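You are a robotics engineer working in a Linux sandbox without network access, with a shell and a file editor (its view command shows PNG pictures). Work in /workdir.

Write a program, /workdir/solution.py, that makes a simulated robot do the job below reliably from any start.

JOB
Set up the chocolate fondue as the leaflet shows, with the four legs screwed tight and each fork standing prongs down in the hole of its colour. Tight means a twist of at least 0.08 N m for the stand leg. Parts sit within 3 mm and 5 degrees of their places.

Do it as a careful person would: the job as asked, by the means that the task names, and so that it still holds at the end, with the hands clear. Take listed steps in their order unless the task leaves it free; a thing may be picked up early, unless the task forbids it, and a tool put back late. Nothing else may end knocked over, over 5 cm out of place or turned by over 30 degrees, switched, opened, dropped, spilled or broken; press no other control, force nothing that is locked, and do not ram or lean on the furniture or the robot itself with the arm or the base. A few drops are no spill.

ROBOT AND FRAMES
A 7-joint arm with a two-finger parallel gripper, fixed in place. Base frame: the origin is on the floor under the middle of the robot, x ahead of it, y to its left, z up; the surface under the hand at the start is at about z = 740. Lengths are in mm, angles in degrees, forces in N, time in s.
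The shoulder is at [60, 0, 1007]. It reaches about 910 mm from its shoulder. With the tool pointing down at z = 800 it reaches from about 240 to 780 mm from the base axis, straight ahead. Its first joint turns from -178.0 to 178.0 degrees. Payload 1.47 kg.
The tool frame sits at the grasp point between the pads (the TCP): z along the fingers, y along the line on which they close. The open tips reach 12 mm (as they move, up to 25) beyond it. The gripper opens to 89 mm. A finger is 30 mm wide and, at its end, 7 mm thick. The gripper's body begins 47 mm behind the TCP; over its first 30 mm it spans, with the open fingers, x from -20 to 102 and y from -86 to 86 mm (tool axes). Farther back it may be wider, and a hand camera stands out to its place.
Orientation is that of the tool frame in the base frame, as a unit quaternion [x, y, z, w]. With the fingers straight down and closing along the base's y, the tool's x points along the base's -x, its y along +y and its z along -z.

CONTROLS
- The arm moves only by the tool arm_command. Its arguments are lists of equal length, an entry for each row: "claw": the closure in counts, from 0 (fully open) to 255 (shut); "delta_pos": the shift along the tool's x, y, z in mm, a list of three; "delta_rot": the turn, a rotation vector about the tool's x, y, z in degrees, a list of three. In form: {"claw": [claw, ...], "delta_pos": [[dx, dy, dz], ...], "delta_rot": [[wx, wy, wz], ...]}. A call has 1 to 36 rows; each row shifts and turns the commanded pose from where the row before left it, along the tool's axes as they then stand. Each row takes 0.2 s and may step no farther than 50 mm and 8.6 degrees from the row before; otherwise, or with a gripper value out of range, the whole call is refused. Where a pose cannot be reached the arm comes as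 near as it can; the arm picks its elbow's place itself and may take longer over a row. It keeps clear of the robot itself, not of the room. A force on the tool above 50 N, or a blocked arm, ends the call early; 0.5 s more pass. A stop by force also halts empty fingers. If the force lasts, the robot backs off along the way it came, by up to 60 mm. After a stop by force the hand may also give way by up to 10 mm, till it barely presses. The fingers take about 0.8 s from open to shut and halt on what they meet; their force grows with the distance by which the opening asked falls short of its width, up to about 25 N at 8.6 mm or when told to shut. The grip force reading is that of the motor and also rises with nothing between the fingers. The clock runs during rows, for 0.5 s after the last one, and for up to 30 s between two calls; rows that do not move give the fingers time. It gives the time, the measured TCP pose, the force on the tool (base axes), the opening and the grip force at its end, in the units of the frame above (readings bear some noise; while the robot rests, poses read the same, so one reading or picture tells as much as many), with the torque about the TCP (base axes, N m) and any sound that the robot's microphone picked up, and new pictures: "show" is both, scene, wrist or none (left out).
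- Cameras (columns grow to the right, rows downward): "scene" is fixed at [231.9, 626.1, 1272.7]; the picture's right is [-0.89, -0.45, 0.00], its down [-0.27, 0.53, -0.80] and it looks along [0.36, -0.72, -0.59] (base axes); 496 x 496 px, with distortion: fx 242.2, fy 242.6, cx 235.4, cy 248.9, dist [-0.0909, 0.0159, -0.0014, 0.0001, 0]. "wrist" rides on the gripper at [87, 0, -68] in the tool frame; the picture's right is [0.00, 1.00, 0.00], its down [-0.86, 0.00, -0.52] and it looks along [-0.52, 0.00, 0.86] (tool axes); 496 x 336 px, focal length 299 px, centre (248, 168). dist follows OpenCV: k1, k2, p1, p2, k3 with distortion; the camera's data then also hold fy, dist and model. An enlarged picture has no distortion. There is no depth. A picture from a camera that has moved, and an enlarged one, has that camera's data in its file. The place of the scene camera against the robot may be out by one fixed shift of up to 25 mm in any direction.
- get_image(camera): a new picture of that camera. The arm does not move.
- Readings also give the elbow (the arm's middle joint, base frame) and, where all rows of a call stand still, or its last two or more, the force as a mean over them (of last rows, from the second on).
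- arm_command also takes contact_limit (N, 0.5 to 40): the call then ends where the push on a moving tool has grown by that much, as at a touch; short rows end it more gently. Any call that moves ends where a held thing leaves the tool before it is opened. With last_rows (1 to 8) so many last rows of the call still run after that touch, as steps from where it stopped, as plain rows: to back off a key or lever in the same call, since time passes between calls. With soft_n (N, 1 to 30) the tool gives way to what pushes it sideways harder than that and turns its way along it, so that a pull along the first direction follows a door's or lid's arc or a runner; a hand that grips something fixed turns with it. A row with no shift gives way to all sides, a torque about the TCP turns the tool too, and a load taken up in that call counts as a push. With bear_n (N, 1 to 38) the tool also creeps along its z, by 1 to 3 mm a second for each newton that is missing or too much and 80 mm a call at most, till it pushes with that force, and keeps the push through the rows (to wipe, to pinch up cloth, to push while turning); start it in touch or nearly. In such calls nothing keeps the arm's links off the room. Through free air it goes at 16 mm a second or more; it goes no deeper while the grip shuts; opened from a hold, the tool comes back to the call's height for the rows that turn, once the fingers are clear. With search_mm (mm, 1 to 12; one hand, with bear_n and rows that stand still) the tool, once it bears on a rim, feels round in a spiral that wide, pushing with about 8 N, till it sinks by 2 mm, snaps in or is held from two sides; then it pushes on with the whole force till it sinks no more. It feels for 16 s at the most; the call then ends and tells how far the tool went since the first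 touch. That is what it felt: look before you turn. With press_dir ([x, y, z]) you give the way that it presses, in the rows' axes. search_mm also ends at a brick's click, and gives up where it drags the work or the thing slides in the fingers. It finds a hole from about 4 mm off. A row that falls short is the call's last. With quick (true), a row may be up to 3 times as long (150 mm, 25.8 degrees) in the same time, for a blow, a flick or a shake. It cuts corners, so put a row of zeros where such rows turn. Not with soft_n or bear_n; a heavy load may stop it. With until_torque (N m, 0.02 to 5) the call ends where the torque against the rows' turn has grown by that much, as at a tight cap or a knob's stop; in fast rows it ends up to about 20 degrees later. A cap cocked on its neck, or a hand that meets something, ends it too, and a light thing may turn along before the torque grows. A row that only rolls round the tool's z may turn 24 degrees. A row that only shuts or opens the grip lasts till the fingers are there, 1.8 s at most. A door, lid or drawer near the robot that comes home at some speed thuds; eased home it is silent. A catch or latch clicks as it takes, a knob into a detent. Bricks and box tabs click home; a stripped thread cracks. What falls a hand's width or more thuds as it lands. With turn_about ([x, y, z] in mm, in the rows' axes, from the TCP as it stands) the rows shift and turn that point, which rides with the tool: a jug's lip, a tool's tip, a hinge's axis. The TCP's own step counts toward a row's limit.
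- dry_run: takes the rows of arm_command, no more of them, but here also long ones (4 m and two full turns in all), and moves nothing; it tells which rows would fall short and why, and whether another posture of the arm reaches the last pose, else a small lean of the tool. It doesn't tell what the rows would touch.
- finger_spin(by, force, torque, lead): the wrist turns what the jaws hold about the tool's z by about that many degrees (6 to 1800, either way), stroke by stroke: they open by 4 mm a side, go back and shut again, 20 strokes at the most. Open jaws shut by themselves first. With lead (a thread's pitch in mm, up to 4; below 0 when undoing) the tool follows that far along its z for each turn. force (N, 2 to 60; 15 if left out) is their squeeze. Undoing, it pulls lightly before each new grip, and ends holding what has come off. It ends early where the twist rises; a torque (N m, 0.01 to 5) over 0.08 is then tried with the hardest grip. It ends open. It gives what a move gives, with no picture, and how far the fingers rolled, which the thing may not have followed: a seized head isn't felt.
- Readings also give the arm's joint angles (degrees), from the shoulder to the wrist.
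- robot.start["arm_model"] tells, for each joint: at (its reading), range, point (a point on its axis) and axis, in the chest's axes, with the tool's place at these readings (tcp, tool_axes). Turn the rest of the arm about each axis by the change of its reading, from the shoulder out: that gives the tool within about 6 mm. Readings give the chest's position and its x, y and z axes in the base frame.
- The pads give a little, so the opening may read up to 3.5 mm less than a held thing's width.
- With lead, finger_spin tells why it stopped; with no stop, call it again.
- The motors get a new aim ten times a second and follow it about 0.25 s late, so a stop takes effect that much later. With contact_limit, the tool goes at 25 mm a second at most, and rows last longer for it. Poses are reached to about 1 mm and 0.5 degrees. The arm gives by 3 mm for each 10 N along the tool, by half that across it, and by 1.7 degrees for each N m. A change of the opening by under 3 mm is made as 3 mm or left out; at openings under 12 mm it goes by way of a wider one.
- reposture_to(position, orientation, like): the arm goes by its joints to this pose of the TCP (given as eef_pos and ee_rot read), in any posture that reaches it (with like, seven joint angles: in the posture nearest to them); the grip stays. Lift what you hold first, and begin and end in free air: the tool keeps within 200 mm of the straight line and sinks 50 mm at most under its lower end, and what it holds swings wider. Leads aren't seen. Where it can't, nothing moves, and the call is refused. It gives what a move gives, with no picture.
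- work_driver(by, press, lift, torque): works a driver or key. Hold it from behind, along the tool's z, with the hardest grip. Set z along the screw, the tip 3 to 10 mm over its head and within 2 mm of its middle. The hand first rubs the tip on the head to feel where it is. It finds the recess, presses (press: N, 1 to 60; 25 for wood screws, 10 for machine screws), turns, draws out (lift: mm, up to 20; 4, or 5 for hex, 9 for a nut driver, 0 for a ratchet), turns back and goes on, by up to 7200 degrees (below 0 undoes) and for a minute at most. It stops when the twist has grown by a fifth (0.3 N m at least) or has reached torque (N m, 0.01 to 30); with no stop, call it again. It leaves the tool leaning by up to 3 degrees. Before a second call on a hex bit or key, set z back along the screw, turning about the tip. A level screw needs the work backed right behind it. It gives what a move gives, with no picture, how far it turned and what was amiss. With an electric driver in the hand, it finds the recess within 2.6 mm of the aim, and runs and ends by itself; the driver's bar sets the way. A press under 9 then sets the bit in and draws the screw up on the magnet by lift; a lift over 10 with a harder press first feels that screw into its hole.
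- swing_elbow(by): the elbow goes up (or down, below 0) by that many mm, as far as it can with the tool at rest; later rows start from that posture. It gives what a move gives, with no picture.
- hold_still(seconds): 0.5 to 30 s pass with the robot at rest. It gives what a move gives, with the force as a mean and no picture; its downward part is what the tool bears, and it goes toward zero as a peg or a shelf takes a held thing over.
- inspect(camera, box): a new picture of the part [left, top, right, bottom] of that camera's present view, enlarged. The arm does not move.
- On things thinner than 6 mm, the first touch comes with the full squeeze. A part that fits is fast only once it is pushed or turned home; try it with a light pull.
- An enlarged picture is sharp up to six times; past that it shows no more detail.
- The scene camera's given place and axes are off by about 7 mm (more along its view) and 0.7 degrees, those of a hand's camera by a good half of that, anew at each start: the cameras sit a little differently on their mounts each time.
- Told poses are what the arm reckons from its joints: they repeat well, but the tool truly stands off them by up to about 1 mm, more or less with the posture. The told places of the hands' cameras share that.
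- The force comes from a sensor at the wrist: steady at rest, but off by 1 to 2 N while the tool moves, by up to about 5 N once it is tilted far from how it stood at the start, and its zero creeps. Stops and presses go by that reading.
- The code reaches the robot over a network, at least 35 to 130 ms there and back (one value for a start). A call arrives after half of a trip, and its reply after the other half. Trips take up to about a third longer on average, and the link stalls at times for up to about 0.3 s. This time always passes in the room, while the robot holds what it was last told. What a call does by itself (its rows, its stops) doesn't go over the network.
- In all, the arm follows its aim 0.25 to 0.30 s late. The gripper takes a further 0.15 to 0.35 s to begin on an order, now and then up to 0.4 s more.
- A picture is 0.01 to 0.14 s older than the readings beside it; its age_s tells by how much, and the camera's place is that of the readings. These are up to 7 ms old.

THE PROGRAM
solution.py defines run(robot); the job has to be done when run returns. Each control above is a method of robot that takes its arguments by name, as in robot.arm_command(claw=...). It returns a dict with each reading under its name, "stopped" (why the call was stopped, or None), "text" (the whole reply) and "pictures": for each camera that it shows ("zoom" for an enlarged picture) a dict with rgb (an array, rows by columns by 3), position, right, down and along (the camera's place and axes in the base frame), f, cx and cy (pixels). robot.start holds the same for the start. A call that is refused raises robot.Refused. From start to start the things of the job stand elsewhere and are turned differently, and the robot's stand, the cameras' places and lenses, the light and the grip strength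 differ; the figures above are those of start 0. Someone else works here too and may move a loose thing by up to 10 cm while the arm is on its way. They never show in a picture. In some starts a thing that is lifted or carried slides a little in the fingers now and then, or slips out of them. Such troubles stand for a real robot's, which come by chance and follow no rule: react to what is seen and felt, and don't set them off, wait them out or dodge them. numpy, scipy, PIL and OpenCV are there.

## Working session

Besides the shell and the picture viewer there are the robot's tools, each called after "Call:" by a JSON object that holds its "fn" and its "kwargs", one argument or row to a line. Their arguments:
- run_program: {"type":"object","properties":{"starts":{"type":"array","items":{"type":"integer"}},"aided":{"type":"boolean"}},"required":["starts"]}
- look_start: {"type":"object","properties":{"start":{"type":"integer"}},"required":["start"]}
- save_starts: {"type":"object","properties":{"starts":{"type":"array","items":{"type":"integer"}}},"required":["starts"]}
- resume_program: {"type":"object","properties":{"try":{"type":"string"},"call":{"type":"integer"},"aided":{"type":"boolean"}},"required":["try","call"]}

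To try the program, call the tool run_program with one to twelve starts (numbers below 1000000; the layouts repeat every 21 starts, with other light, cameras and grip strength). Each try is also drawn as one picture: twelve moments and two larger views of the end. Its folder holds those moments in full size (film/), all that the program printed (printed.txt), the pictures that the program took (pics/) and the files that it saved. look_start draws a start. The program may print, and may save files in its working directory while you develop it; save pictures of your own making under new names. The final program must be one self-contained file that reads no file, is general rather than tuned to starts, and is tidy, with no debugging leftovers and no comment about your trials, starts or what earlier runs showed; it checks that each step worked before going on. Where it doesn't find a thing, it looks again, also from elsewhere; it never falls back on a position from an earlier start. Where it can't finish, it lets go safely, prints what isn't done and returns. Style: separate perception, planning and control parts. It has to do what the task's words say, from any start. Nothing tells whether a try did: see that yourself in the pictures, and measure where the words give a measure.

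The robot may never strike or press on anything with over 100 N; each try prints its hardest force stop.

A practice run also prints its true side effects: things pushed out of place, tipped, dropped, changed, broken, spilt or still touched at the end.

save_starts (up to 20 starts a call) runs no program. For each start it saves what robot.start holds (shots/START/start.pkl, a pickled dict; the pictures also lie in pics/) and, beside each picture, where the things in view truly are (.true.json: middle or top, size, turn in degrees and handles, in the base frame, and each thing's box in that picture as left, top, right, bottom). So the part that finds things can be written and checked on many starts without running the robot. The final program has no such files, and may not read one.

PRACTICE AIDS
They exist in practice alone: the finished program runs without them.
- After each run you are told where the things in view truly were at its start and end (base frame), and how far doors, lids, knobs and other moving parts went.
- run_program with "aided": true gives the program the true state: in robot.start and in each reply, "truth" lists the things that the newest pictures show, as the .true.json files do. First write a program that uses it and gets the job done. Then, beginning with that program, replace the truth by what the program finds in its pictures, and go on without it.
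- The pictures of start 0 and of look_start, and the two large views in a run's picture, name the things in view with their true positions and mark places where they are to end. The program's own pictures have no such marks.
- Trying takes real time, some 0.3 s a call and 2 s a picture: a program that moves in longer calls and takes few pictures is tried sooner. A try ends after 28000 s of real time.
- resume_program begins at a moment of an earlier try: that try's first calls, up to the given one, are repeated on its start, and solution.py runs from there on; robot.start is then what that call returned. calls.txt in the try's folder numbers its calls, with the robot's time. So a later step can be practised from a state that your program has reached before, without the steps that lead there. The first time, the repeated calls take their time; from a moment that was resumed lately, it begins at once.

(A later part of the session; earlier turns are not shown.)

```bash
cd /workdir; cat src/20_vision.py src/27_strays.py
```

```text
# ======================================================================================
# Perception: pictures, outlines and how they are matched
# ======================================================================================


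def sample(image, uv):
    """The image's values at these (fractional) pixels."""
    flat = np.nan_to_num(uv).reshape(-1, 2).astype(np.float32)
    width = 4096
    padded = np.zeros((-(-len(flat) // width) * width, 2), np.float32)
    padded[:len(flat)] = flat
    values = cv2.remap(image, padded.reshape(-1, width, 2), None, cv2.INTER_LINEAR)
    return values.reshape((-1,) + image.shape[2:])[:len(flat)].reshape(uv.shape[:-1] + image.shape[2:])


def edge_field(tone, blur):
    """The cosine and sine of twice the direction in which the colour changes at sharp edges.

    The size is near 1 at any clear edge, and near 0 on plain surfaces and in soft shadows.
    """
    detail = cv2.GaussianBlur(tone, (0, 0), blur) - cv2.GaussianBlur(tone, (0, 0), 2.5 * blur)
    gx = cv2.Sobel(detail, cv2.CV_32F, 1, 0) * blur / 8
    gy = cv2.Sobel(detail, cv2.CV_32F, 0, 1) * blur / 8
    xx, yy, xy = (gx * gx).mean(2), (gy * gy).mean(2), (gx * gy).mean(2)
    nearby = cv2.dilate(xx + yy, np.ones((2 * round(1.5 * blur) + 1,) * 2))
    return np.dstack([xx - yy, 2 * xy]) / (0.7 * (xx + yy) + 0.3 * nearby + (0.02 / blur ** 0.7) ** 2)[..., None]


class View:
    """A picture of the hand camera, with the camera's pose and the part that the fingers hide."""

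    def __init__(self, picture, mount, tool, opening):
        self.rgb = np.asarray(picture["rgb"])[..., :3].astype(np.float32)
        self.tone = np.log(self.rgb + 10)
        axes = np.column_stack([picture[k] for k in ("right", "down", "along")])
        self.told = pose(Rotation.from_matrix(axes).as_matrix(), picture["position"])
        self.f, self.centre = picture["f"], np.array([picture["cx"], picture["cy"]]) - 0.5
        self.tool, self.opening = tool, opening
        self.fields = {}
        self.mount(mount)

    def mount(self, correction):
        """Applies the correction of the camera's told pose, None while it is not known."""
        self.camera = self.told if correction is None else self.told @ correction
        self.eye = self.camera[:3, 3]
        margin = 5.0 if correction is None else 1.2
        self.clear = np.zeros(self.rgb.shape[:2], np.float32)
        self.clear[2:-2, 2:-2] = 1
        for box in corners(finger_boxes(self.opening) + [[-margin], [margin]]):
            self.hide(apply(self.tool, box))

    def hide(self, points):
        """Leaves out of all matching what lies behind a convex thing with these points."""
        points = points[self.depth(points) > 15]
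        if len(points) > 3:
            cv2.fillConvexPoly(self.clear, cv2.convexHull(self.project(points).astype(np.int32)), 0)

    def cover(self, points):
        """The same for a thing of any shape, with points all over its surface."""
        marks = np.zeros_like(self.clear)
        uv = self.project(points[self.depth(points) > 15]).round().astype(int)
        uv = uv[np.all((uv >= 0) & (uv < marks.shape[::-1]), axis=1)]
        marks[uv[:, 1], uv[:, 0]] = 1
        size = 2 * round(2.2 * self.f / max(np.median(self.depth(points)), 50)) + 1
        self.clear *= 1 - cv2.dilate(marks, cv2.getStructuringElement(cv2.MORPH_ELLIPSE, (size, size)))

    def depth(self, points):
        return (points - self.eye) @ self.camera[:3, 2]

    def project(self, points):
        local = (points - self.eye) @ self.camera[:3, :3]
        return local[..., :2] / np.maximum(local[..., 2:], 1e-3) * self.f + self.centre

    def ground(self, uv, height):
        """The points at this height that these pixels show."""
        uv = np.asarray(uv, float)
        rays = np.concatenate([(uv - self.centre) / self.f, np.ones_like(uv[..., :1])], -1)
        rays = rays @ self.camera[:3, :3].T
        return self.eye + rays * (height - self.eye[2]) / np.minimum(rays[..., 2:], -0.3)

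    def sees(self, uv):
        return sample(self.clear, uv) > 0.99

    def field(self, blur):
        blur = round(max(blur, 1.0) * 2) / 2
        if blur not in self.fields:
            self.fields[blur] = edge_field(self.tone, blur)
        return self.fields[blur]

    def colours(self, points):
        uv = self.project(points)
        return sample(self.rgb, uv)[self.sees(uv)]


class Outline:
    """The edges by which a thing shows in a picture, in its own frame.

    A row holds a point on an axis, the axis, a radius, an angle round the axis, a kind and a
    taper. Rims and lines are fixed on the thing; sides and ends make up the silhouette of a round
    body and depend on where it is seen from.
    """

    RIM, SIDE, TOP, BOTTOM, LINE = range(5)

    def __init__(self):
        self.rows = np.zeros((0, 13))

    def _add(self, kind, at, heights, radii, angles, taper=0.0):
        heights, radii, angles, kind, taper = (a.ravel() for a in np.broadcast_arrays(heights, radii, angles, kind, taper))
        centres = apply(at, np.outer(heights, Z))
        axes = np.tile(np.r_[at[:3, 2], at[:3, 0]], (len(heights), 1))
        rows = np.column_stack([centres, axes, radii, np.radians(angles), kind, taper])
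        self.rows = np.vstack([self.rows, rows])
        return self

    def rim(self, height, radius, count=36, at=np.eye(4)):
        return self._add(self.RIM, at, height, radius, np.arange(count) * 360 / count)

    def sides(self, heights, radii, count=12, at=np.eye(4)):
        radii = np.broadcast_to(radii, 2)
        return self._add(self.SIDE, at, np.linspace(*heights, count)[:, None], np.linspace(*radii, count)[:, None],
                         [0, 180], np.diff(radii) / np.diff(heights))

    def end(self, height, radius, top, count=7, at=np.eye(4), angles=(30, 150)):
        return self._add(self.TOP if top else self.BOTTOM, at, height, radius, np.linspace(*angles, count))

    def line(self, a, b, count):
        a, b = np.asarray(a, float), np.asarray(b, float)
        at = frame(b - a, np.cross(b - a, [0.1, 0.2, 1.0]), a)
        return self._add(self.LINE, at, np.linalg.norm(b - a) * (np.arange(count) + 0.5) / count, 0, 0)

    def edges(self, poses, eye):
        """Points and tangents of the edges, and which of them can show."""
        rotation = np.swapaxes(poses[..., :3, :3], -1, -2)
        centre = self.rows[:, :3] @ rotation + poses[..., None, :3, 3]
        axis, fixed = self.rows[:, 3:6] @ rotation, self.rows[:, 6:9] @ rotation
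        radius, angle, kind, taper = self.rows[:, 9:].T
        sight = centre - eye
        along = dot(sight, axis)
        across = sight - axis * along[..., None]
        lean = np.minimum(radius / np.maximum(np.linalg.norm(across, axis=-1), 1e-6), 1)
        sign = (kind == self.TOP) * 1.0 - (kind == self.BOTTOM)
        side, rim = kind == self.SIDE, kind == self.RIM
        toward = np.where(rim[:, None], fixed, -unit(across))
        share = np.where(side, lean, np.sin(angle) * np.where(sign == 0, 1, sign * np.sign(along)))
        sideways = np.where(side, np.sqrt(1 - lean ** 2), 1) * np.cos(angle)
        radial = toward * share[..., None] + np.cross(toward, axis) * sideways[..., None]
        tangent = np.where((side | (kind == self.LINE))[:, None], axis + taper[:, None] * radial, np.cross(axis, radial))
        shows = ~((side | (sign * along > 0)) & (lean > 0.6))
        return centre + radial * radius[:, None], tangent, shows

    def in_picture(self, poses, view):
        """Pixels and normals of the edges, their mm per pixel, and which are in view."""
        points, tangents, shows = self.edges(poses, view.eye)
        uv = view.project(points)
        normals = unit((view.project(points + 0.1 * tangents) - uv)[..., ::-1] * [1, -1])
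        return uv, normals, view.depth(points) / view.f, shows & view.sees(uv)


def doubled(normals):
    """Normals of edges, in the form that an edge field has."""
    nx, ny = normals[..., 0], normals[..., 1]
    return np.stack([nx * nx - ny * ny, 2 * nx * ny], -1)


def score(views, outline, poses, blur=1.0, least=0.75):
    """How well the outline at these poses matches the views; blur is in mm.

    An outline of which less than the share `least` is in view is marked down.
    """
    batch = 30000 // len(outline.rows)
    if poses.ndim == 3 and len(poses) > batch:
        return np.concatenate([score(views, outline, poses[i:i + batch], blur, least)
                               for i in range(0, len(poses), batch)])
    total, count = 0.0, 0.0
    for view in views:
        uv, normals, scale, seen = outline.in_picture(poses, view)
        values = sample(view.field(min(blur / max(np.median(scale), 0.05), 8)), uv)
        total = total + np.sum(dot(values, doubled(normals)) * seen, -1)
        count = count + seen.sum(-1)
    return total / np.maximum(count, max(least * len(outline.rows), 1))


def nearest_edges(view, outline, at, reach):
    """For each point of the outline, the best edge in the picture within reach (mm) of it."""
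    uv, normals, scale, seen = outline.in_picture(at, view)
    reach = np.maximum(reach / np.maximum(scale, 0.02), 2.0)
    offsets = np.linspace(-1, 1, 33)
    line = uv[:, None] + normals[:, None] * (reach[:, None] * offsets)[..., None]
    tangents = normals[:, None, ::-1] * [1, -1]
    step = normals[:, None] * np.maximum(reach / 10, 0.8)[:, None, None]
    change = np.mean([sample(view.tone, line + k * tangents + step) - sample(view.tone, line + k * tangents - step)
                      for k in (-2, -1, 0, 1, 2)], axis=0)
    strength = np.sqrt(np.mean(change ** 2, -1))
    peak = (strength[:, 1:-1] >= strength[:, :-2]) & (strength[:, 1:-1] > strength[:, 2:])
    merit = peak * np.sqrt(np.maximum(strength[:, 1:-1], 0)) * np.exp(-offsets[1:-1] ** 2)
    best, index = merit.argmax(1) + 1, np.arange(len(uv))
    before, top, after = (strength[index, best + k] for k in (-1, 0, 1))
    fraction = np.clip(0.5 * (before - after) / np.minimum(before - 2 * top + after, -1e-6), -0.5, 0.5)
    found = uv + normals * (reach * (offsets[best] + fraction / 16))[:, None]
    usable = seen & (merit.max(1) > 0) & view.sees(line[:, 0]) & view.sees(line[:, -1])
    return found, normals, scale, usable * np.clip(top / 0.2, 0, 1)


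def refine(views, outline, place, spread, reaches):
    """The parameters for which the outline at place(parameters, view) lies on the views' edges.

    spread tells how far from zero each parameter is expected to be; 0 keeps it there.
    """
    spread = np.asarray(spread, float)
    free = spread > 0

    def expand(scaled):
        parameters = np.zeros(len(spread))
        parameters[free] = scaled * spread[free]
        return parameters

    def residuals(scaled, matches, width):
        parts = []
        for view, (found, normals, scale, weight) in zip(views, matches):
            points = outline.edges(place(expand(scaled), view), view.eye)[0]
            miss = dot(view.project(points) - found, normals) * scale / width
            parts.append(np.sqrt(weight * np.log1p(miss ** 2)) * np.sign(miss))
        return np.concatenate(parts + [scaled])

    scaled = np.zeros(free.sum())
    for reach in reaches:
        matches = [nearest_edges(v, outline, place(expand(scaled), v), reach) for v in views]
        scaled = least_squares(residuals, scaled, args=(matches, reach / 4), max_nfev=8).x
    return expand(scaled)


def fit(views, outline, start, spread, axes=None, reaches=(3, 2, 1.2, 0.8)):
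    """The pose near start at which the outline fits best.

    spread is given along and about the axes of the pose `axes`: the room's, at the thing's
    origin, unless given.
    """
    axes = pose(position=start[:3, 3]) if axes is None else axes
    rest = inverse(axes) @ start
    return axes @ nudge(refine(views, outline, lambda p, _: axes @ nudge(p) @ rest, spread, reaches)) @ rest


def around(start, along, across, yaws=(0,), pivot=np.zeros(3)):
    """Poses near start: shifted along and across its axis on the level, and turned about the pivot."""
    dx, dy, yaw = grid(along, across, yaws)
    centre = pose(position=apply(start, pivot)) @ turn(Z, heading(start[:3, 2]))
    return centre @ shift(dx, dy) @ turn(Z, yaw) @ inverse(centre) @ start


def best_of(views, outline, poses, blur=1.5):
    return poses[np.argmax(score(views, outline, poses, blur))]


class TopView:
    """A view redrawn as seen from straight above, true to scale in the plane at one height."""

    def __init__(self, view, height, cell):
        rows, columns = view.rgb.shape[:2]
        seen = view.ground([[0, 0], [columns, 0], [0, rows], [columns, rows]], height)[:, :2]
        low, high = np.clip([seen.min(0) - 20, seen.max(0) + 20], view.eye[:2] - 500, view.eye[:2] + 500)
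        self.x, self.y = np.meshgrid(*(np.arange(a, b + 8 * cell, cell) for a, b in zip(low, high)))
        uv = view.project(np.dstack([self.x, self.y, np.full_like(self.x, height)]))
        valid = cv2.erode(view.sees(uv).astype(np.float32), np.ones((5, 5)))
        self.cell, self.rgb = cell, sample(view.rgb, uv)
        self.edges = edge_field(np.log(self.rgb + 10), 1.0) * valid[..., None]

    def gather(self, image, points, weights=1.0):
        """For each cell, the weighted mean of the image at these points round it."""
        cells = np.round(points[:, :2] / self.cell).astype(int)
        low, high = np.minimum(cells.min(0), 0), np.maximum(cells.max(0), 0)
        kernel = np.zeros((high - low + 1)[::-1], np.float32)
        np.add.at(kernel, tuple((cells - low).T[::-1]), weights / len(cells))
        return cv2.filter2D(image, -1, kernel, anchor=tuple(map(int, -low)), borderType=cv2.BORDER_CONSTANT)


def scan(view, outline, patches, poses, height, threshold, cell=1.8, depth=10.0):
    """(match, pose) where a thing with this outline and these colour patches may lie, the best first.

    The poses are those that are given, shifted on the level. Only edges within depth of this height count.
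    """
    top = TopView(view, height, cell)
    centred = [shift(*-apply(at, outline.rows[:, :3].mean(0))[:2]) @ at for at in poses]
    masks = [test(top.rgb).astype(np.float32) for _, test in patches]
    best, which = np.full(top.x.shape, -1.0), np.zeros(top.x.shape, int)
    for index, at in enumerate(centred):
        points, tangents, _ = outline.edges(at, 1e5 * Z)
        level = np.abs(points[:, 2] - height) < depth
        weights = doubled(unit(np.cross(tangents[level], Z)))
        match = sum(top.gather(top.edges[..., i], points[level], weights[:, i]) for i in (0, 1))
        for mask, (spots, _) in zip(masks, patches):
            match *= np.minimum(top.gather(mask, apply(at, spots)) / 0.7, 1)
        which[match > best] = index
        best = np.maximum(best, match)
    peaks = np.argwhere((best > threshold) & (best >= cv2.dilate(best, np.ones((13, 13)))))
    peaks = sorted(map(tuple, peaks), key=lambda p: -best[p])
    return [(best[p], shift(top.x[p], top.y[p]) @ centred[which[p]]) for p in peaks]


# ======================================================================================
# Perception: parts that have fallen and may lie any way
# ======================================================================================

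FLOORS = TABLE + np.array([0, SEAT_FLOOR, BOARD_TOP])
POT_GRIP = Outline().sides((8, 58), (9.0, 11.5), 16, POT_HANDLE).end(64, 7, True, at=POT_HANDLE)


@dataclass
class Fall:
    """How to scan for a fallen part."""

    cue: Outline            # edges that look the same however it is spun about its axis
    pivot: float            # where on its axis they are
    patches: list
    tilts: tuple

    def poses(self, height, tilt):
        """The ways in which the part may lie at this tilt, with its pivot at this height."""
        yaws = np.arange(0, 360, 360.0 if not tilt else 5.0 if min(self.tilts) else 18.0)
        return shift(z=height) @ turn(Z, yaws) @ turn(Y, tilt) @ shift(z=-self.pivot)


def core(height):
    return Z * height + 7 * np.vstack([np.eye(3), -np.eye(3)])


TILTS = (0, 20, 32, 44, 56, 70, 88)
FALLS = {LEG: Fall(LEG.outline, 40, LEG.patches, (90,)),
         FORK: Fall(HANDLE_CUE, 135, HANDLE_PATCH, (90,)),
         HOLDER: Fall(HOLDER.outline, 14, [(core(8), is_yellowish)], TILTS[:4]),
         TEA_LIGHT: Fall(TEA_LIGHT.outline, 16, [(core(16), is_plain)], TILTS[:5]),
         RING: Fall(RING.outline, 13, RING.patches, TILTS[:5]),
         POT: Fall(POT_MOUTH, 61, POT.patches[:1], TILTS[:6]),
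         LID: Fall(LID.outline, 8, LID.patches, TILTS[:5]),
         DISH: Fall(DISH.outline, 28, DISH.patches[:1], TILTS)}


def has_tint(colour):
    return lambda rgb: is_dyed(rgb) & (np.linalg.norm(tint(rgb) - tint(colour), axis=-1) < 0.6)


def lie_alike(kind, a, b):
    """Whether a part's axis lies about the same at both poses."""
    return np.linalg.norm(apply(a, kind.box * Z) - apply(b, kind.box * Z), axis=1).max() < 8


def in_depth(views, kind, start):
    """The pose that looks like start in the first view, and fits the others as well."""
    fall = FALLS[kind]
    pivot = apply(start, fall.pivot * Z)
    sight = unit(pivot - views[0].eye)
    hinge = unit(np.cross(sight, start[:3, 2] + 0.001 * X))
    if kind.is_rod:
        rise, swing = grid(np.arange(4, 150, 3.0) + TABLE - pivot[2], span(45, 5))
    else:
        rise, swing = grid(span(24, 3), span(120, 6))
    poses = pose(position=np.outer(rise / sight[2], sight) + pivot) @ turn(hinge, swing) @ shift(*-pivot) @ start
    poses = poses[kind.is_rod | (angle_between(poses[:, :3, 2], Z) < max(fall.tilts) + 12)]
    at = best_of(views, fall.cue, poses, 1.5 if kind.is_rod else 2.0)
    along, yaw = grid(span(24, 2), (0, 180))
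    poses = at @ shift(z=fall.pivot + along) @ turn(X, yaw) @ shift(z=-fall.pivot)
    return poses[np.argmax(merit(views, kind, poses, 1.5))] if kind.is_rod else at


def meeting_point(eyes, points, weights):
    """Where the lines of sight from these eyes to these points come nearest to each other."""
    sights = unit(points - eyes)
    across = weights[:, None, None] * (np.eye(3) - sights[:, :, None] * sights[:, None]) + 0.002 * np.eye(3)
    return np.linalg.solve(across.sum(0), (across @ points[..., None]).sum(0))[:, 0]


def handle_match(view, poses):
    """How well a view shows the handle of a pot at these poses."""
    spots, test = POT.patches[-1]
    return score([view], POT_GRIP, poses, 1.0, least=1) * test(sample(view.rgb, view.project(apply(poses, spots)))).mean(-1)


def fit_freely(views, kind, at, paces, tilts=(0, -1, 1, -2, 2)):
    """The likeness and the pose of a part that lies near this pose, shifted and tilted in any way.

    It is placed in each view by itself, since the arm stands a little off its told poses.
    """
    pivot, eyes = FALLS[kind].pivot, np.array([view.eye for view in views])
    outline = {POT: POT_MOUTH, HOLDER: HOLDER_RIMS}.get(kind, kind.outline_at(at))
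    back = shift(z=-pivot)
    lever = np.linalg.norm(outline.edges(back, 1e5 * X)[0], axis=1).max()
    rotation, spots = pose(at[:3, :3]), np.tile(apply(at, pivot * Z), (len(views), 1))
    for pace in paces:
        rolls, pitches = np.degrees(2 * pace / lever) * np.array(grid(tilts, tilts))
        offsets = np.column_stack(grid(span(2, 1), span(2, 1))) * pace
        for _ in range(3):
            turned = rotation @ turn(X, rolls) @ turn(Y, pitches)
            places = [spot + offsets @ view.camera[:3, :2].T for view, spot in zip(views, spots)]
            matches = np.array([score([view], outline, pose(position=place) @ turned[:, None] @ back, 0.4 + 0.8 * pace)
                                for view, place in zip(views, places)])
            best = np.argmax(matches.max(2).sum(0))
            rotation, spots = turned[best], np.array([p[m.argmax()] for p, m in zip(places, matches[:, best])])
            if not best:
                break
        middle = meeting_point(eyes, spots, np.maximum(matches[:, best].max(1), 0) ** 2)
        sights = unit(spots - eyes)
        spots = eyes + sights * dot(middle - eyes, sights)[:, None]
    poses = shift(*spots.T) @ rotation @ back
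    if kind is POT:
        spins = turn(Z, np.arange(0, 360, 1.5))
        poses = poses @ spins[np.argmax(sum(handle_match(view, at @ spins) for view, at in zip(views, poses)))]
    sure = [merit([view], kind, at, 0.5 + paces[-1]) for view, at in zip(views, poses)]
    return float(np.mean(sure / (1 + np.sum((spots - middle) ** 2, 1) / 25))), shift(*middle - spots[0]) @ poses[0]


def fallen_parts(views, kind, scene, heights, colour=None):
    """(likeness, pose) for the ways in which a fallen part that the first view shows may lie, the surest first."""
    fall, starts, kept = FALLS[kind], [], []
    patches = fall.patches if colour is None else [(fall.patches[0][0], has_tint(colour))]
    for height, tilt in itertools.product(TABLE + np.array((25,) if kind.is_rod else heights), fall.tilts):
        starts += scan(views[0], fall.cue, patches, fall.poses(height, tilt), height, 0.1, depth=99)[:30 if kind.is_rod else 3]
    if kind.is_rod:
        starts = [(merit(views[:1], kind, at, 1.5), at) for at in (first_guess(views[:1], kind, t) for _, t in starts)]
    found = [in_depth(views, kind, start) for _, start in surest(starts)[:10 if kind.is_rod else 40]]
    for _, at in surest((merit(views, kind, at, 1.5), at) for at in found if scene.could_rest(kind, at, 9)):
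        if not any(lie_alike(kind, at, other) for other in kept):
            kept.append(at)
    return surest(fit_freely(views, kind, at, (1.5, 0.7)) for at in kept[:8])


def identified(views, kind, start, scene):
    """The likeness of a part near start in close views from different sides, and that part as it lies."""
    paces = (1, 0.5, 0.25)
    starts = [start] if kind.is_rod and upright(start) else [start, in_depth(views, kind, start)]
    sure, at = surest(fit_freely(views, kind, t, paces) for t in starts)[0]
    pivot = apply(at, FALLS[kind].pivot * Z)
    sunk = 0 if kind.is_rod else np.clip(TABLE - apply(at, kind.surface)[:, 2].min(), 0, 5)
    part = Part(kind, shift(z=sunk) @ at, colour_of(views[0], kind, at), scene.floor_under(pivot), askew=not kind.is_rod)
    for floor in FLOORS if upright(at) and kind is not FORK else ():
        if abs(floor + FALLS[kind].pivot - pivot[2]) < 9:
            better, level = fit_freely(views, kind, frame(Z, at[:3, 0], np.r_[pivot[:2], floor]), paces, tilts=(0,))
            if better > 0.92 * sure and abs(level[2, 3] - floor) < 3:
                sure, part = max(sure, better), Part(kind, shift(z=floor - level[2, 3]) @ level, part.colour, floor,
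                                                     askew=floor > TABLE and kind is RING)
    return sure * scene.could_rest(kind, part.at, 7), part


def leads(views, kind, scene, colour, aim=None):
    """Poses at which a missing part may lie, the likeliest first.

    The views look down side by side or else all at the point `aim`, the first from straight above.
    """
    def fitting(finds):
        finds = [(sure, at) for sure, at in finds if sure > 0.12
                 and (colour is None or any(has_tint(colour)(colour_of(view, kind, at)) for view in views))]
        return surest((sure * (1 if aim is None else np.exp(-np.linalg.norm((apply(at, kind.middle) - aim)[:2]) / 500)), at)
                      for sure, at in finds)

    scanned = views if aim is None or kind is LEG else views[:1]
    usual = [(sure, part.at) for sure, part in find_parts(scanned, kind, scene, FLOORS[::2], 0.12)]
    yield from (at for sure, at in fitting(usual)[:2] if sure > 0.35)
    others = [on_seat(views, FORK, scene.board @ shift(x, y, FORK_FOOT))[::-1] for x, y in HOLES if kind is FORK]
    for view in views if aim is None else views[:1]:
        nearest = sorted(views, key=lambda other: np.linalg.norm(other.eye - view.eye))[:3 if aim is None else 4]
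        others += fallen_parts(nearest, kind, scene, (15, 45) if aim is None else (15, 45, 80, 120, 155), colour)
    yield from (at for _, at in fitting(usual + others))
```

```bash
cd /workdir; cat src/22_parts.py
```

```text
# ======================================================================================
# Perception: what the parts look like
# ======================================================================================


def revolve(profile, at=np.eye(4), pitch=3.5):
    """Points on the surface swept by a line of (radius, height) pairs turning about z."""
    points = []
    for (r0, z0), (r1, z1) in zip(profile, profile[1:]):
        for share in np.linspace(0, 1, int(np.hypot(r1 - r0, z1 - z0) / pitch) + 2):
            radius, count = r0 + share * (r1 - r0), int(2 * np.pi * max(r0, r1) / pitch) + 4
            points.append(radius * direction(np.arange(count) * 360 / count) + Z * (z0 + share * (z1 - z0)))
    return apply(at, np.vstack(points))


def circle(radius, height):
    return radius * direction(np.arange(0, 360, 20.0)) + Z * height


def strip(heights, offsets=(0,)):
    """Points along a rod's axis, and to either side of it as it lies."""
    height, offset = grid(heights, offsets)
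    return np.outer(height, Z) + np.outer(offset, Y)


def is_orange(rgb):
    return (rgb[..., 0] > 1.5 * rgb[..., 1] + 3) & (rgb[..., 0] > 1.8 * rgb[..., 2] + 3)


def is_yellowish(rgb):
    return (rgb[..., 1] > 1.25 * rgb[..., 2] + 5) & (rgb[..., 0] > 0.95 * rgb[..., 1]) & (rgb[..., 0] < 1.9 * rgb[..., 1])


def is_plain(rgb):
    return np.ptp(rgb, axis=-1) < 0.25 * rgb.max(-1) + 10


def is_white(rgb):
    return is_plain(rgb) & (rgb.mean(-1) > 110)


def is_dark(rgb):
    return is_plain(rgb) & (rgb.mean(-1) < 120)


def is_vivid(rgb):
    return np.ptp(rgb, axis=-1) > 0.35 * rgb.max(-1) + 10


def is_dyed(rgb):
    return is_vivid(rgb) | (rgb.min(-1) > 115)


def is_bare(rgb):
    """Whether it may be the table or the board."""
    red, green, blue = np.moveaxis(rgb, -1, 0)
    return ~is_vivid(rgb) | (red > green) & (green > 0.58 * red) & (blue > 0.43 * green)


def is_not(test):
    return lambda rgb: ~test(rgb)


@dataclass
class Rest:
    """A way in which a part can rest, and how to scan for it."""

    pose: np.ndarray
    height: float           # of its clearest edges
    yaws: tuple = (0,)
    cue: Outline = None     # what to scan for, if not the part's outline and patches
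    patches: list = None


@dataclass(eq=False)
class Kind:
    """What parts of one kind have in common."""

    name: str
    count: int
    surface: np.ndarray     # points on it
    outline: Outline
    patches: list           # (points on it, test of their colour)
    rests: list
    bright: tuple = None    # points on it that stand out against other points on or beside it
    sure: float = 0.5       # the likeness in a wide view that needs no closer look
    on_end: Outline = None  # its outline when it stands upright, if that differs

    def __post_init__(self):
        self.box = np.array([self.surface.min(0), self.surface.max(0)])
        self.middle = self.box.mean(0)

    def outline_at(self, poses):
        return self.on_end if self.on_end and upright(poses.reshape(-1, 4, 4)[0]) else self.outline

    @property
    def is_rod(self):
        return self in (LEG, FORK)


def lying(height, slope):
    """The pose of a rod that lies along x with its origin at this height."""
    return shift(z=TABLE + height) @ turn(Y, 90 - slope)


STANDING = shift(z=TABLE)
ANY_TURN = np.arange(0, 360, 5.0)
POT_HANDLE = shift(52, 0, 44) @ turn(Y, 85)
HANDLE_PATCH = [(strip(np.arange(104, 168, 4), (-2.5, 2.5)), is_dyed)]
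HANDLE_CUE = Outline().sides((102, 168), 6.0, 16)
IN_RACK = lying(FORK_REST_HEIGHT, 0)

LEG = Kind(
    "leg", 4, revolve([(11.2, 0), (11.2, 9), (8, 13.4), (8, 70), (3.3, 70), (3.3, 79.5)]),
    Outline().sides((1.5, 8), 11.25, 5).sides((9.7, 12.7), (10.7, 8.35), 3).sides((16, 68), 7.82, 10)
    .sides((71.5, 76.5), 3.35, 4).end(79.4, 2.3, True, 5).end(0, 11.25, False, 9).end(70.2, 7.82, True, 9),
    [(strip(np.arange(3, 68, 4), (-3, 3)), is_dark)],
    [Rest(lying(11.7, -3), 10, ANY_TURN), Rest(STANDING, 5, cue=Outline().rim(5, 11.5), patches=[(circle(9, 5), is_dark)])],
    bright=(strip([72.5, 74.5, 76.5], (-1.8, 0, 1.8)), strip([50, 56, 62, 66], (-4, 0, 4))), sure=1.0,
    on_end=Outline().sides((1.5, 8), 11.25, 3).sides((16, 68), 7.82, 10).end(0, 11.25, False, 7).end(9, 11.25, False, 9)
    .rim(70.2, 7.82, 24).rim(77.9, 3.35, 12).rim(79.5, 1.8, 8))
HOLDER = Kind(
    "tea light holder", 1, revolve([(23.5, 0), (23.5, 15.6), (19.5, 15.6)]),
    Outline().rim(15.6, 23.47).rim(15.6, 20.7).sides((2, 14), 23.5, 2).end(0, 23.3, False),
    [(circle(21.5, 16), is_yellowish), (circle(8, 12), is_yellowish)],
    [Rest(STANDING, 16)])
TEA_LIGHT = Kind(
    "tea light", 1, revolve([(19.2, 0), (19.2, 18), (0, 18)]),
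    Outline().rim(18, 19.2, 48).sides((2, 16), 19.2, 5).end(0, 19, False, 12),
    [(circle(12, 16), is_white), (circle(5, 16), is_white)],
    [Rest(STANDING, 18)], on_end=Outline().rim(18, 19.2, 48))
RING = Kind(
    "ring", 1, np.vstack([revolve([(68, 9.5), (68, 13.5), (44, 13.5)]), revolve([(56, 0), (57, 0)])]),
    Outline().rim(13.7, 68.2, 72).rim(12.9, 43.25, 48),
    [(circle(56, 13.5), is_dark)],
    [Rest(STANDING, 13.5)])
POT = Kind(
    "pot", 1, np.vstack([revolve([(38, 0), (53, 18), (52.4, 62), (48.8, 62), (48.8, 20), (35, 5)]),
                         revolve([(9, 0), (11, 62), (0, 66)], POT_HANDLE)]),
    Outline().rim(61.2, 52.35, 48).rim(61.2, 48.85, 48).sides((8, 58), (9.0, 11.5), 16, POT_HANDLE),
    [(circle(50.6, 62), is_not(is_plain)), (circle(25, 55), is_not(is_orange)),
     (apply(POT_HANDLE, strip(np.arange(10, 60, 5), (-4, 4))), is_orange)],
    [Rest(STANDING, 62, cue=Outline().rim(62, 52.4, 48).rim(62, 48.85, 48), patches=[(circle(25, 55), is_not(is_orange))])])
LID = Kind(
    "lid", 1, revolve([(47, 0), (53.3, 7), (53.3, 9), (8, 20), (13.1, 28), (13.1, 36), (9, 40), (0, 40)]),
    Outline().rim(7.4, 53.35, 72).rim(40.1, 9.05, 18).end(28, 13.1, False, 9, angles=(0, 180)),
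    [(circle(40, 12), is_orange), (circle(25, 16), is_orange)],
    [Rest(STANDING, 7)])
DISH = Kind(
    "dish", 4, revolve([(27.7, 0), (27.7, 32), (24.2, 32), (24.2, 4)]),
    Outline().rim(32, 27.75, 48).rim(32, 25.3, 24).sides((4, 30), 27.75, 7).end(0.7, 27.2, False, 16),
    [(circle(26, 32), is_white), (circle(10, 28), is_plain)],
    [Rest(STANDING, 32)], on_end=Outline().rim(32, 27.75, 48).rim(32, 25.3, 24))
FORK = Kind(
    "fork", 6, revolve([(3.5, 0), (3.5, 20), (2, 25), (2, 100), (6, 100), (6, 170)]),
    Outline().sides((105, 160), 6.0, 16).sides((28, 96), 1.6, 10).sides((3, 17), 3.3, 4)
    .end(99.7, 4.6, False, 7).end(169.3, 3.6, True, 7).sides((163, 168), (5.7, 4.0), 3),
    HANDLE_PATCH + [(strip([103, 105], (-2.5, 2.5)), is_dyed), (strip([165, 167], (-2, 2)), is_dyed),
                    (strip(np.arange(25, 96, 4), (-5, 0, 5)), is_bare)],
    [Rest(IN_RACK, FORK_REST_HEIGHT, ANY_TURN[:36], HANDLE_CUE, HANDLE_PATCH),
     Rest(lying(6, 0), 6, ANY_TURN[:36], HANDLE_CUE, HANDLE_PATCH)],
    bright=(strip(np.arange(104, 150, 5), (-3, 3)), strip(np.arange(104, 150, 5), (-11, 11))), sure=0.45,
    on_end=Outline().sides((105, 160), 6.0, 16).sides((68, 96), 1.6, 6).end(99.7, 4.6, False, 7)
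    .end(169.3, 3.6, True, 7).sides((163, 168), (5.7, 4.0), 3))
KINDS = [POT, LID, RING, DISH, HOLDER, TEA_LIGHT, FORK, LEG]


def merit(views, kind, poses, blur):
    """The score of a part's outline at these poses, marked down where its colours are wrong."""
    result = score(views, kind.outline_at(poses), poses, blur)
    in_hole = kind is FORK and kind.outline_at(poses) is FORK.on_end
    for points, test in HANDLE_PATCH if in_hole else kind.patches:
        pixels = [v.project(apply(poses, points)) for v in views]
        seen = [v.sees(uv) for v, uv in zip(views, pixels)]
        right = sum((test(sample(v.rgb, uv)) & s).sum(-1) for v, uv, s in zip(views, pixels, seen))
        result = result * np.clip((right + 0.5) / (0.7 * sum(s.sum(-1) for s in seen) + 0.5), 0.1, 1)
    if kind.bright and not in_hole:
        light, dark = (np.mean([sample(v.tone, v.project(apply(poses, p))) for v in views], axis=0) for p in kind.bright)
        hidden = ~np.any([v.sees(v.project(apply(poses, kind.bright[0]))) for v in views], axis=0)
        contrast = light - dark.mean(-2, keepdims=True)
        contrast = np.maximum(contrast.max(-1), (np.ptp(contrast, axis=-1) - 0.2) * (kind is FORK))
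        result = result * np.where(hidden, 0.75, np.clip(0.3 + 1.2 * contrast, 0.3, 1)).mean(-1)
    return result


def surest(finds):
    """(likeness, thing) pairs in falling order."""
    return sorted(finds, key=lambda pair: -pair[0])


def showing(views, outline, at, least=0.6):
    """Those of the views that show most of the outline."""
    return [v for v in views if outline.in_picture(at, v)[3].mean() >= least]


def likeness(views, kind, at, blur=0.8):
    """How sure it is, from 0 to 1, that the views show a part of this kind at this pose."""
    views = showing(views, kind.outline_at(at), at)
    return float(merit(views, kind, at, blur)) if views else 0.0


def upright(at):
    return at[2, 2] > 0.9


def pivot_of(kind, at):
    """The middle of what a part is best known by."""
    return np.zeros(3) if upright(at) else 135 * Z if kind is FORK else kind.middle


def first_guess(views, kind, start):
    """The pose near a scan's hit that also tells which way the part points."""
    if not upright(start):
        along, yaws = (span(21, 3), span(10, 5)) if kind is LEG else (span(36, 3), span(2, 2))
        poses = around(start, along, span(3, 3), np.r_[yaws, yaws + 180], pivot_of(kind, start))
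    elif kind is POT:
        poses = around(start, [0], [0], np.arange(0, 360, 1.5))
    else:
        poses = around(start, span(3, 1.5), span(3, 1.5))
    return poses[np.argmax(merit(views, kind, poses, 1.5))]


def nearby(kind, start, limit, step):
    """Poses within limit of start in which a part can rest: shifted and turned on its support only."""
    turns = not upright(start) or kind is POT
    return around(start, span(limit + step * turns, step), span(limit, step), span(turns * (step + limit / 2), step),
                  pivot_of(kind, start))


def settle(views, kind, start, limit):
    """The pose of a part that rests within limit of start."""
    poses = nearby(kind, start, limit, 1.5)
    at = poses[np.argmax(merit(views, kind, poses, 1.2))]
    return best_of(views, kind.outline_at(at), nearby(kind, at, 1, 0.5), 0.5)


def pinpoint(views, kind, start, limit):
    """The same to a fraction of a pixel, by the outline alone, and how well that matches."""
    outline, poses = kind.outline_at(start), nearby(kind, start, limit, 1.5)
    best = poses[np.argsort(-score(views, outline, poses, 1.2))[:4]]
    at = best_of(views, outline, np.concatenate([nearby(kind, t, 1, 0.5) for t in best]), 0.6)
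    fine = fit(views, outline, at, [0.5, 0.5, 0, 0, 0, 0.5 * (not upright(at) or kind is POT)], reaches=(0.8, 0.6))
    matches = score(views, outline, np.array([at, fine]), 0.6)
    return (fine, matches[1]) if matches[1] > matches[0] - 0.03 else (at, matches[0])


def measured(view, kind, start, limit):
    """The same from one close view. A rod that lies may be farther off along its axis, or the other way round."""
    at, match = pinpoint([view], kind, start, limit)
    for yaw, trust in ((0, 1.0), (180, 0.7)) if kind.is_rod and not upright(start) else ():
        poses = around(start, span(30, 2), span(limit, 1.5), yaw + span(9, 3), pivot_of(kind, start))
        other, better = pinpoint([view], kind, best_of([view], kind.outline, poses), 3)
        if trust * better > match:
            at, match = other, better
    return at, match


def vouched(views, kind, at):
    """The mean likeness of a part in all views that show it: they agree only at its true height."""
    sure = [likeness([v], kind, settle([v], kind, at, 1.5)) for v in showing(views, kind.outline, at, 0.7)]
    return sum(sure) / (len(sure) + 0.2)


def colour_of(view, kind, at):
    colours = view.colours(apply(at, kind.patches[0][0]))
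    return np.median(colours, axis=0) if len(colours) else np.zeros(3)


def socket_outline():
    """The four sockets under the ring, as far as they show from a low angle."""
    outline = Outline()
    for x, y in STUDS:
        outline.sides((0.7, 8), 7.5, 6, shift(x, y)).end(0, 7.5, False, 13, shift(x, y), (10, 170))
    return outline


SOCKETS = socket_outline()
RING_FROM_LOW = Outline().rim(13.6, 68.1, 72).rim(13.2, 43.8, 48).end(9.3, 68.1, False, 24, angles=(20, 160)).sides((10, 13), 68.2, 3)
RING_TURNS = np.arange(0, 90, 0.5)


def socket_matches(view, at):
    """How well a view from a low angle shows the sockets of the ring at this pose, for each of the ring's turns."""
    def shifted(start, limit):
        across = pose(view.camera[:3, :3], at[:3, 3])
        return across @ shift(*grid(span(limit, 0.5), span(limit, 0.5))) @ inverse(across) @ start

    def radius_of_sight(height):
        share = (at[2, 3] + height - points[..., 2:]) / (view.eye[2] - points[..., 2:])
        return np.linalg.norm((points + (view.eye - points) * share - at[:3, 3])[..., :2], axis=-1)

    at = best_of([view], RING_FROM_LOW, shifted(at, 5), 0.7)
    poses = shifted(at, 0.5)[:, None] @ turn(Z, RING_TURNS)
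    uv, normals, scale, seen = SOCKETS.in_picture(poses, view)
    points = SOCKETS.edges(poses, view.eye)[0]
    radii = radius_of_sight(9), radius_of_sight(13.5)
    seen &= (np.minimum(*radii) > 69) | (np.maximum(*radii) < 42.5)
    values = dot(sample(view.field(0.6 / np.median(scale)), uv), doubled(normals))
    return np.max(np.sum(values * seen, -1) / np.maximum(seen.sum(-1), 20), axis=0)


def best_turn(matches):
    """The ring's turn that matches best, and by how much it beats all quite different ones."""
    best = RING_TURNS[np.argmax(matches)]
    return best, matches.max() - matches[np.abs(wrap(RING_TURNS - best, 90)) > 8].max()


def as_gripped(view, kind, at):
    """The pose of a part that the fingers have closed on, and which still rests on its support."""
    outline, poses = kind.outline_at(at), around(at, span(3, 0.75), span(3, 0.75))
    near = poses[np.argmax(score([view], outline, poses, 1.0, least=0.3) * (1 - 0.03 * distance(poses, at)))]
    return fit([view], outline, near, [1, 1, 0, 0, 0, 0.5 * (not upright(at))], reaches=(1.5, 1, 0.7))


def in_hand(view, kind, at):
    """The pose of a held part that was at this one, and may have slid or swung between the pads since.

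    Its distance from the camera shows only faintly, so it is taken to have crept straight down
    unless the picture clearly says otherwise.
    """
    def match(poses, blur):
        return score([view], outline, poses, blur, least=0.3)

    def best(downs, acrosses, swings, spread):
        down, across, swing = grid(downs, acrosses, swings)
        poses = pads @ shift(down, across) @ turn(Z, swing) @ inverse(pads) @ at
        doubt = 0.006 * np.abs(down) + 0.02 * np.abs(across) + 0.008 * np.abs(swing)
        return fit([view], outline, poses[np.argmax(match(poses, 1.2) * (1 - doubt))], spread, pads, (2, 1.5, 1, 0.7))

    pads = frame(view.tool[:3, 1], -Z, apply(view.tool, 15 * Z))
    outline, sag = kind.outline_at(at), {LEG: 0.3, POT: 1.0}.get(kind, 0)
    crept = best(np.arange(-1, 4.1, 1), [0], [0], [1, 0, 1, 0, sag, 0])
    slid = best(np.arange(-6, 18.1, 1.5), span(9, 1.5), span(16, 2), [1, 0.1, 0.5, 0, sag, 1])
    return slid if match(slid, 0.8) > 1.2 * match(crept, 0.8) + 0.05 else crept


HANDLE_TOP = Outline().rim(170, 4.09, 32).sides((150, 164), 6.09, 10)
HANDLE_FOOT = Outline().end(98.8, 3.9, False, 9, angles=(40, 140))


def fork_in_hand(top, foot, at):
    """The same for a fork, from enlarged views of the ends of its handle.

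    Its swing shows in the oval of the top; a slight one is beyond what the views can tell.
    """
    def poses(moves):
        return sight @ shift(*moves[:3]) @ turn(Z, moves[3]) @ inverse(sight) @ at

    def slides(found):
        return apply(inverse(at) @ found, gripped)[..., 0, :] - gripped

    def matches(moves, blur, share):
        found = poses(moves)
        doubt = np.abs(slides(found)) @ [0.012, 0.012, 0.003] + 0.004 * np.abs(moves[3])
        return score([top], HANDLE_TOP, found, blur, least=1) + share * score([foot], HANDLE_FOOT, found, 0.7, least=1) - doubt

    end, gripped = apply(at, 170 * Z), np.outer([apply(inverse(at) @ top.tool, 15 * Z)[2]], Z)
    sight = frame(top.tool[:3, 1], end - top.eye, end)
    moves = np.array(grid(span(16, 4), span(16, 0.8), span(1.6, 0.8), span(16, 4)))
    match, strides = matches(moves, 0.45, 0), np.array(grid(span(1.6, 1.6), span(0.3, 0.3), span(0.3, 0.3), span(1.6, 1.6)))
    for count, size, blur in ((60, 1, 0.35), (40, 1, 0.3), (20, 0.6, 0.25), (10, 0.35, 0.15), (10, 0.2, 0.15)):
        tries = moves[:, np.argsort(-match)[:count], None] + size * strides[:, None]
        match = matches(tries.reshape(4, -1), blur, 0.5).reshape(count, -1)
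        moves, match = tries[:, np.arange(count), match.argmax(1)], match.max(1)
    found = fit([top], HANDLE_TOP, poses(moves[:, np.argmax(match)]), [1.5, 1, 1, 0.5, 0.5, 1.5], sight, (0.4, 0.3, 0.25))
    *across, along = (inverse(at) @ found)[:3, 3]
    return found if np.hypot(*across) > 5.5 else at @ shift(z=along * (abs(along) > 3))


HOLDER_RIMS = Outline().rim(15.6, 23.47).rim(14.35, 19.7)
POT_MOUTH = Outline().rim(61.2, 52.35, 96).rim(61.2, 48.85, 96)


def under_lid(view, at):
    """The pose of the pot, by the part of its mouth that shows beside the lid above it."""
    poses = around(at, span(3, 0.5), span(3, 0.5))
    near = poses[np.argmax(score([view], POT_MOUTH, poses, 1.0, least=0.1) * (1 - 0.03 * distance(poses, at)))]
    found = fit([view], POT_MOUTH, near, [1, 1, 0, 0, 0, 0], reaches=(1.5, 1, 0.7))
    return found if score([view], POT_MOUTH, found, 0.8, least=0.25) > 0.4 else at


def on_seat(views, kind, at):
    """The pose of a part that was put down at this one, which it may have missed, and how sure that is."""
    if kind is FORK:
        x, y, z = grid(span(6, 0.5), span(6, 0.5), span(6, 2))
        outline, poses, spread = FORK.on_end, at @ shift(z=z) @ turn(X, x) @ turn(Y, y), [0.3, 0.3, 1, 1, 1, 0]
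    else:
        outline = HOLDER_RIMS if kind is HOLDER else kind.outline_at(at)
        poses, spread = shift(*grid(span(5, 1), span(5, 1), np.arange(-1, 8.1))) @ at, [1, 1, 1, 1, 1, kind is POT]
    found = best_of(views, outline, poses, 1.0)
    if kind is POT:
        found = best_of(views, outline, found @ turn(Z, span(30, 0.5)), 1.0)
    found = fit(views, outline, found, spread, reaches=(2, 1.2, 0.8))
    return found, float(score(views, outline, found, 0.8))
```

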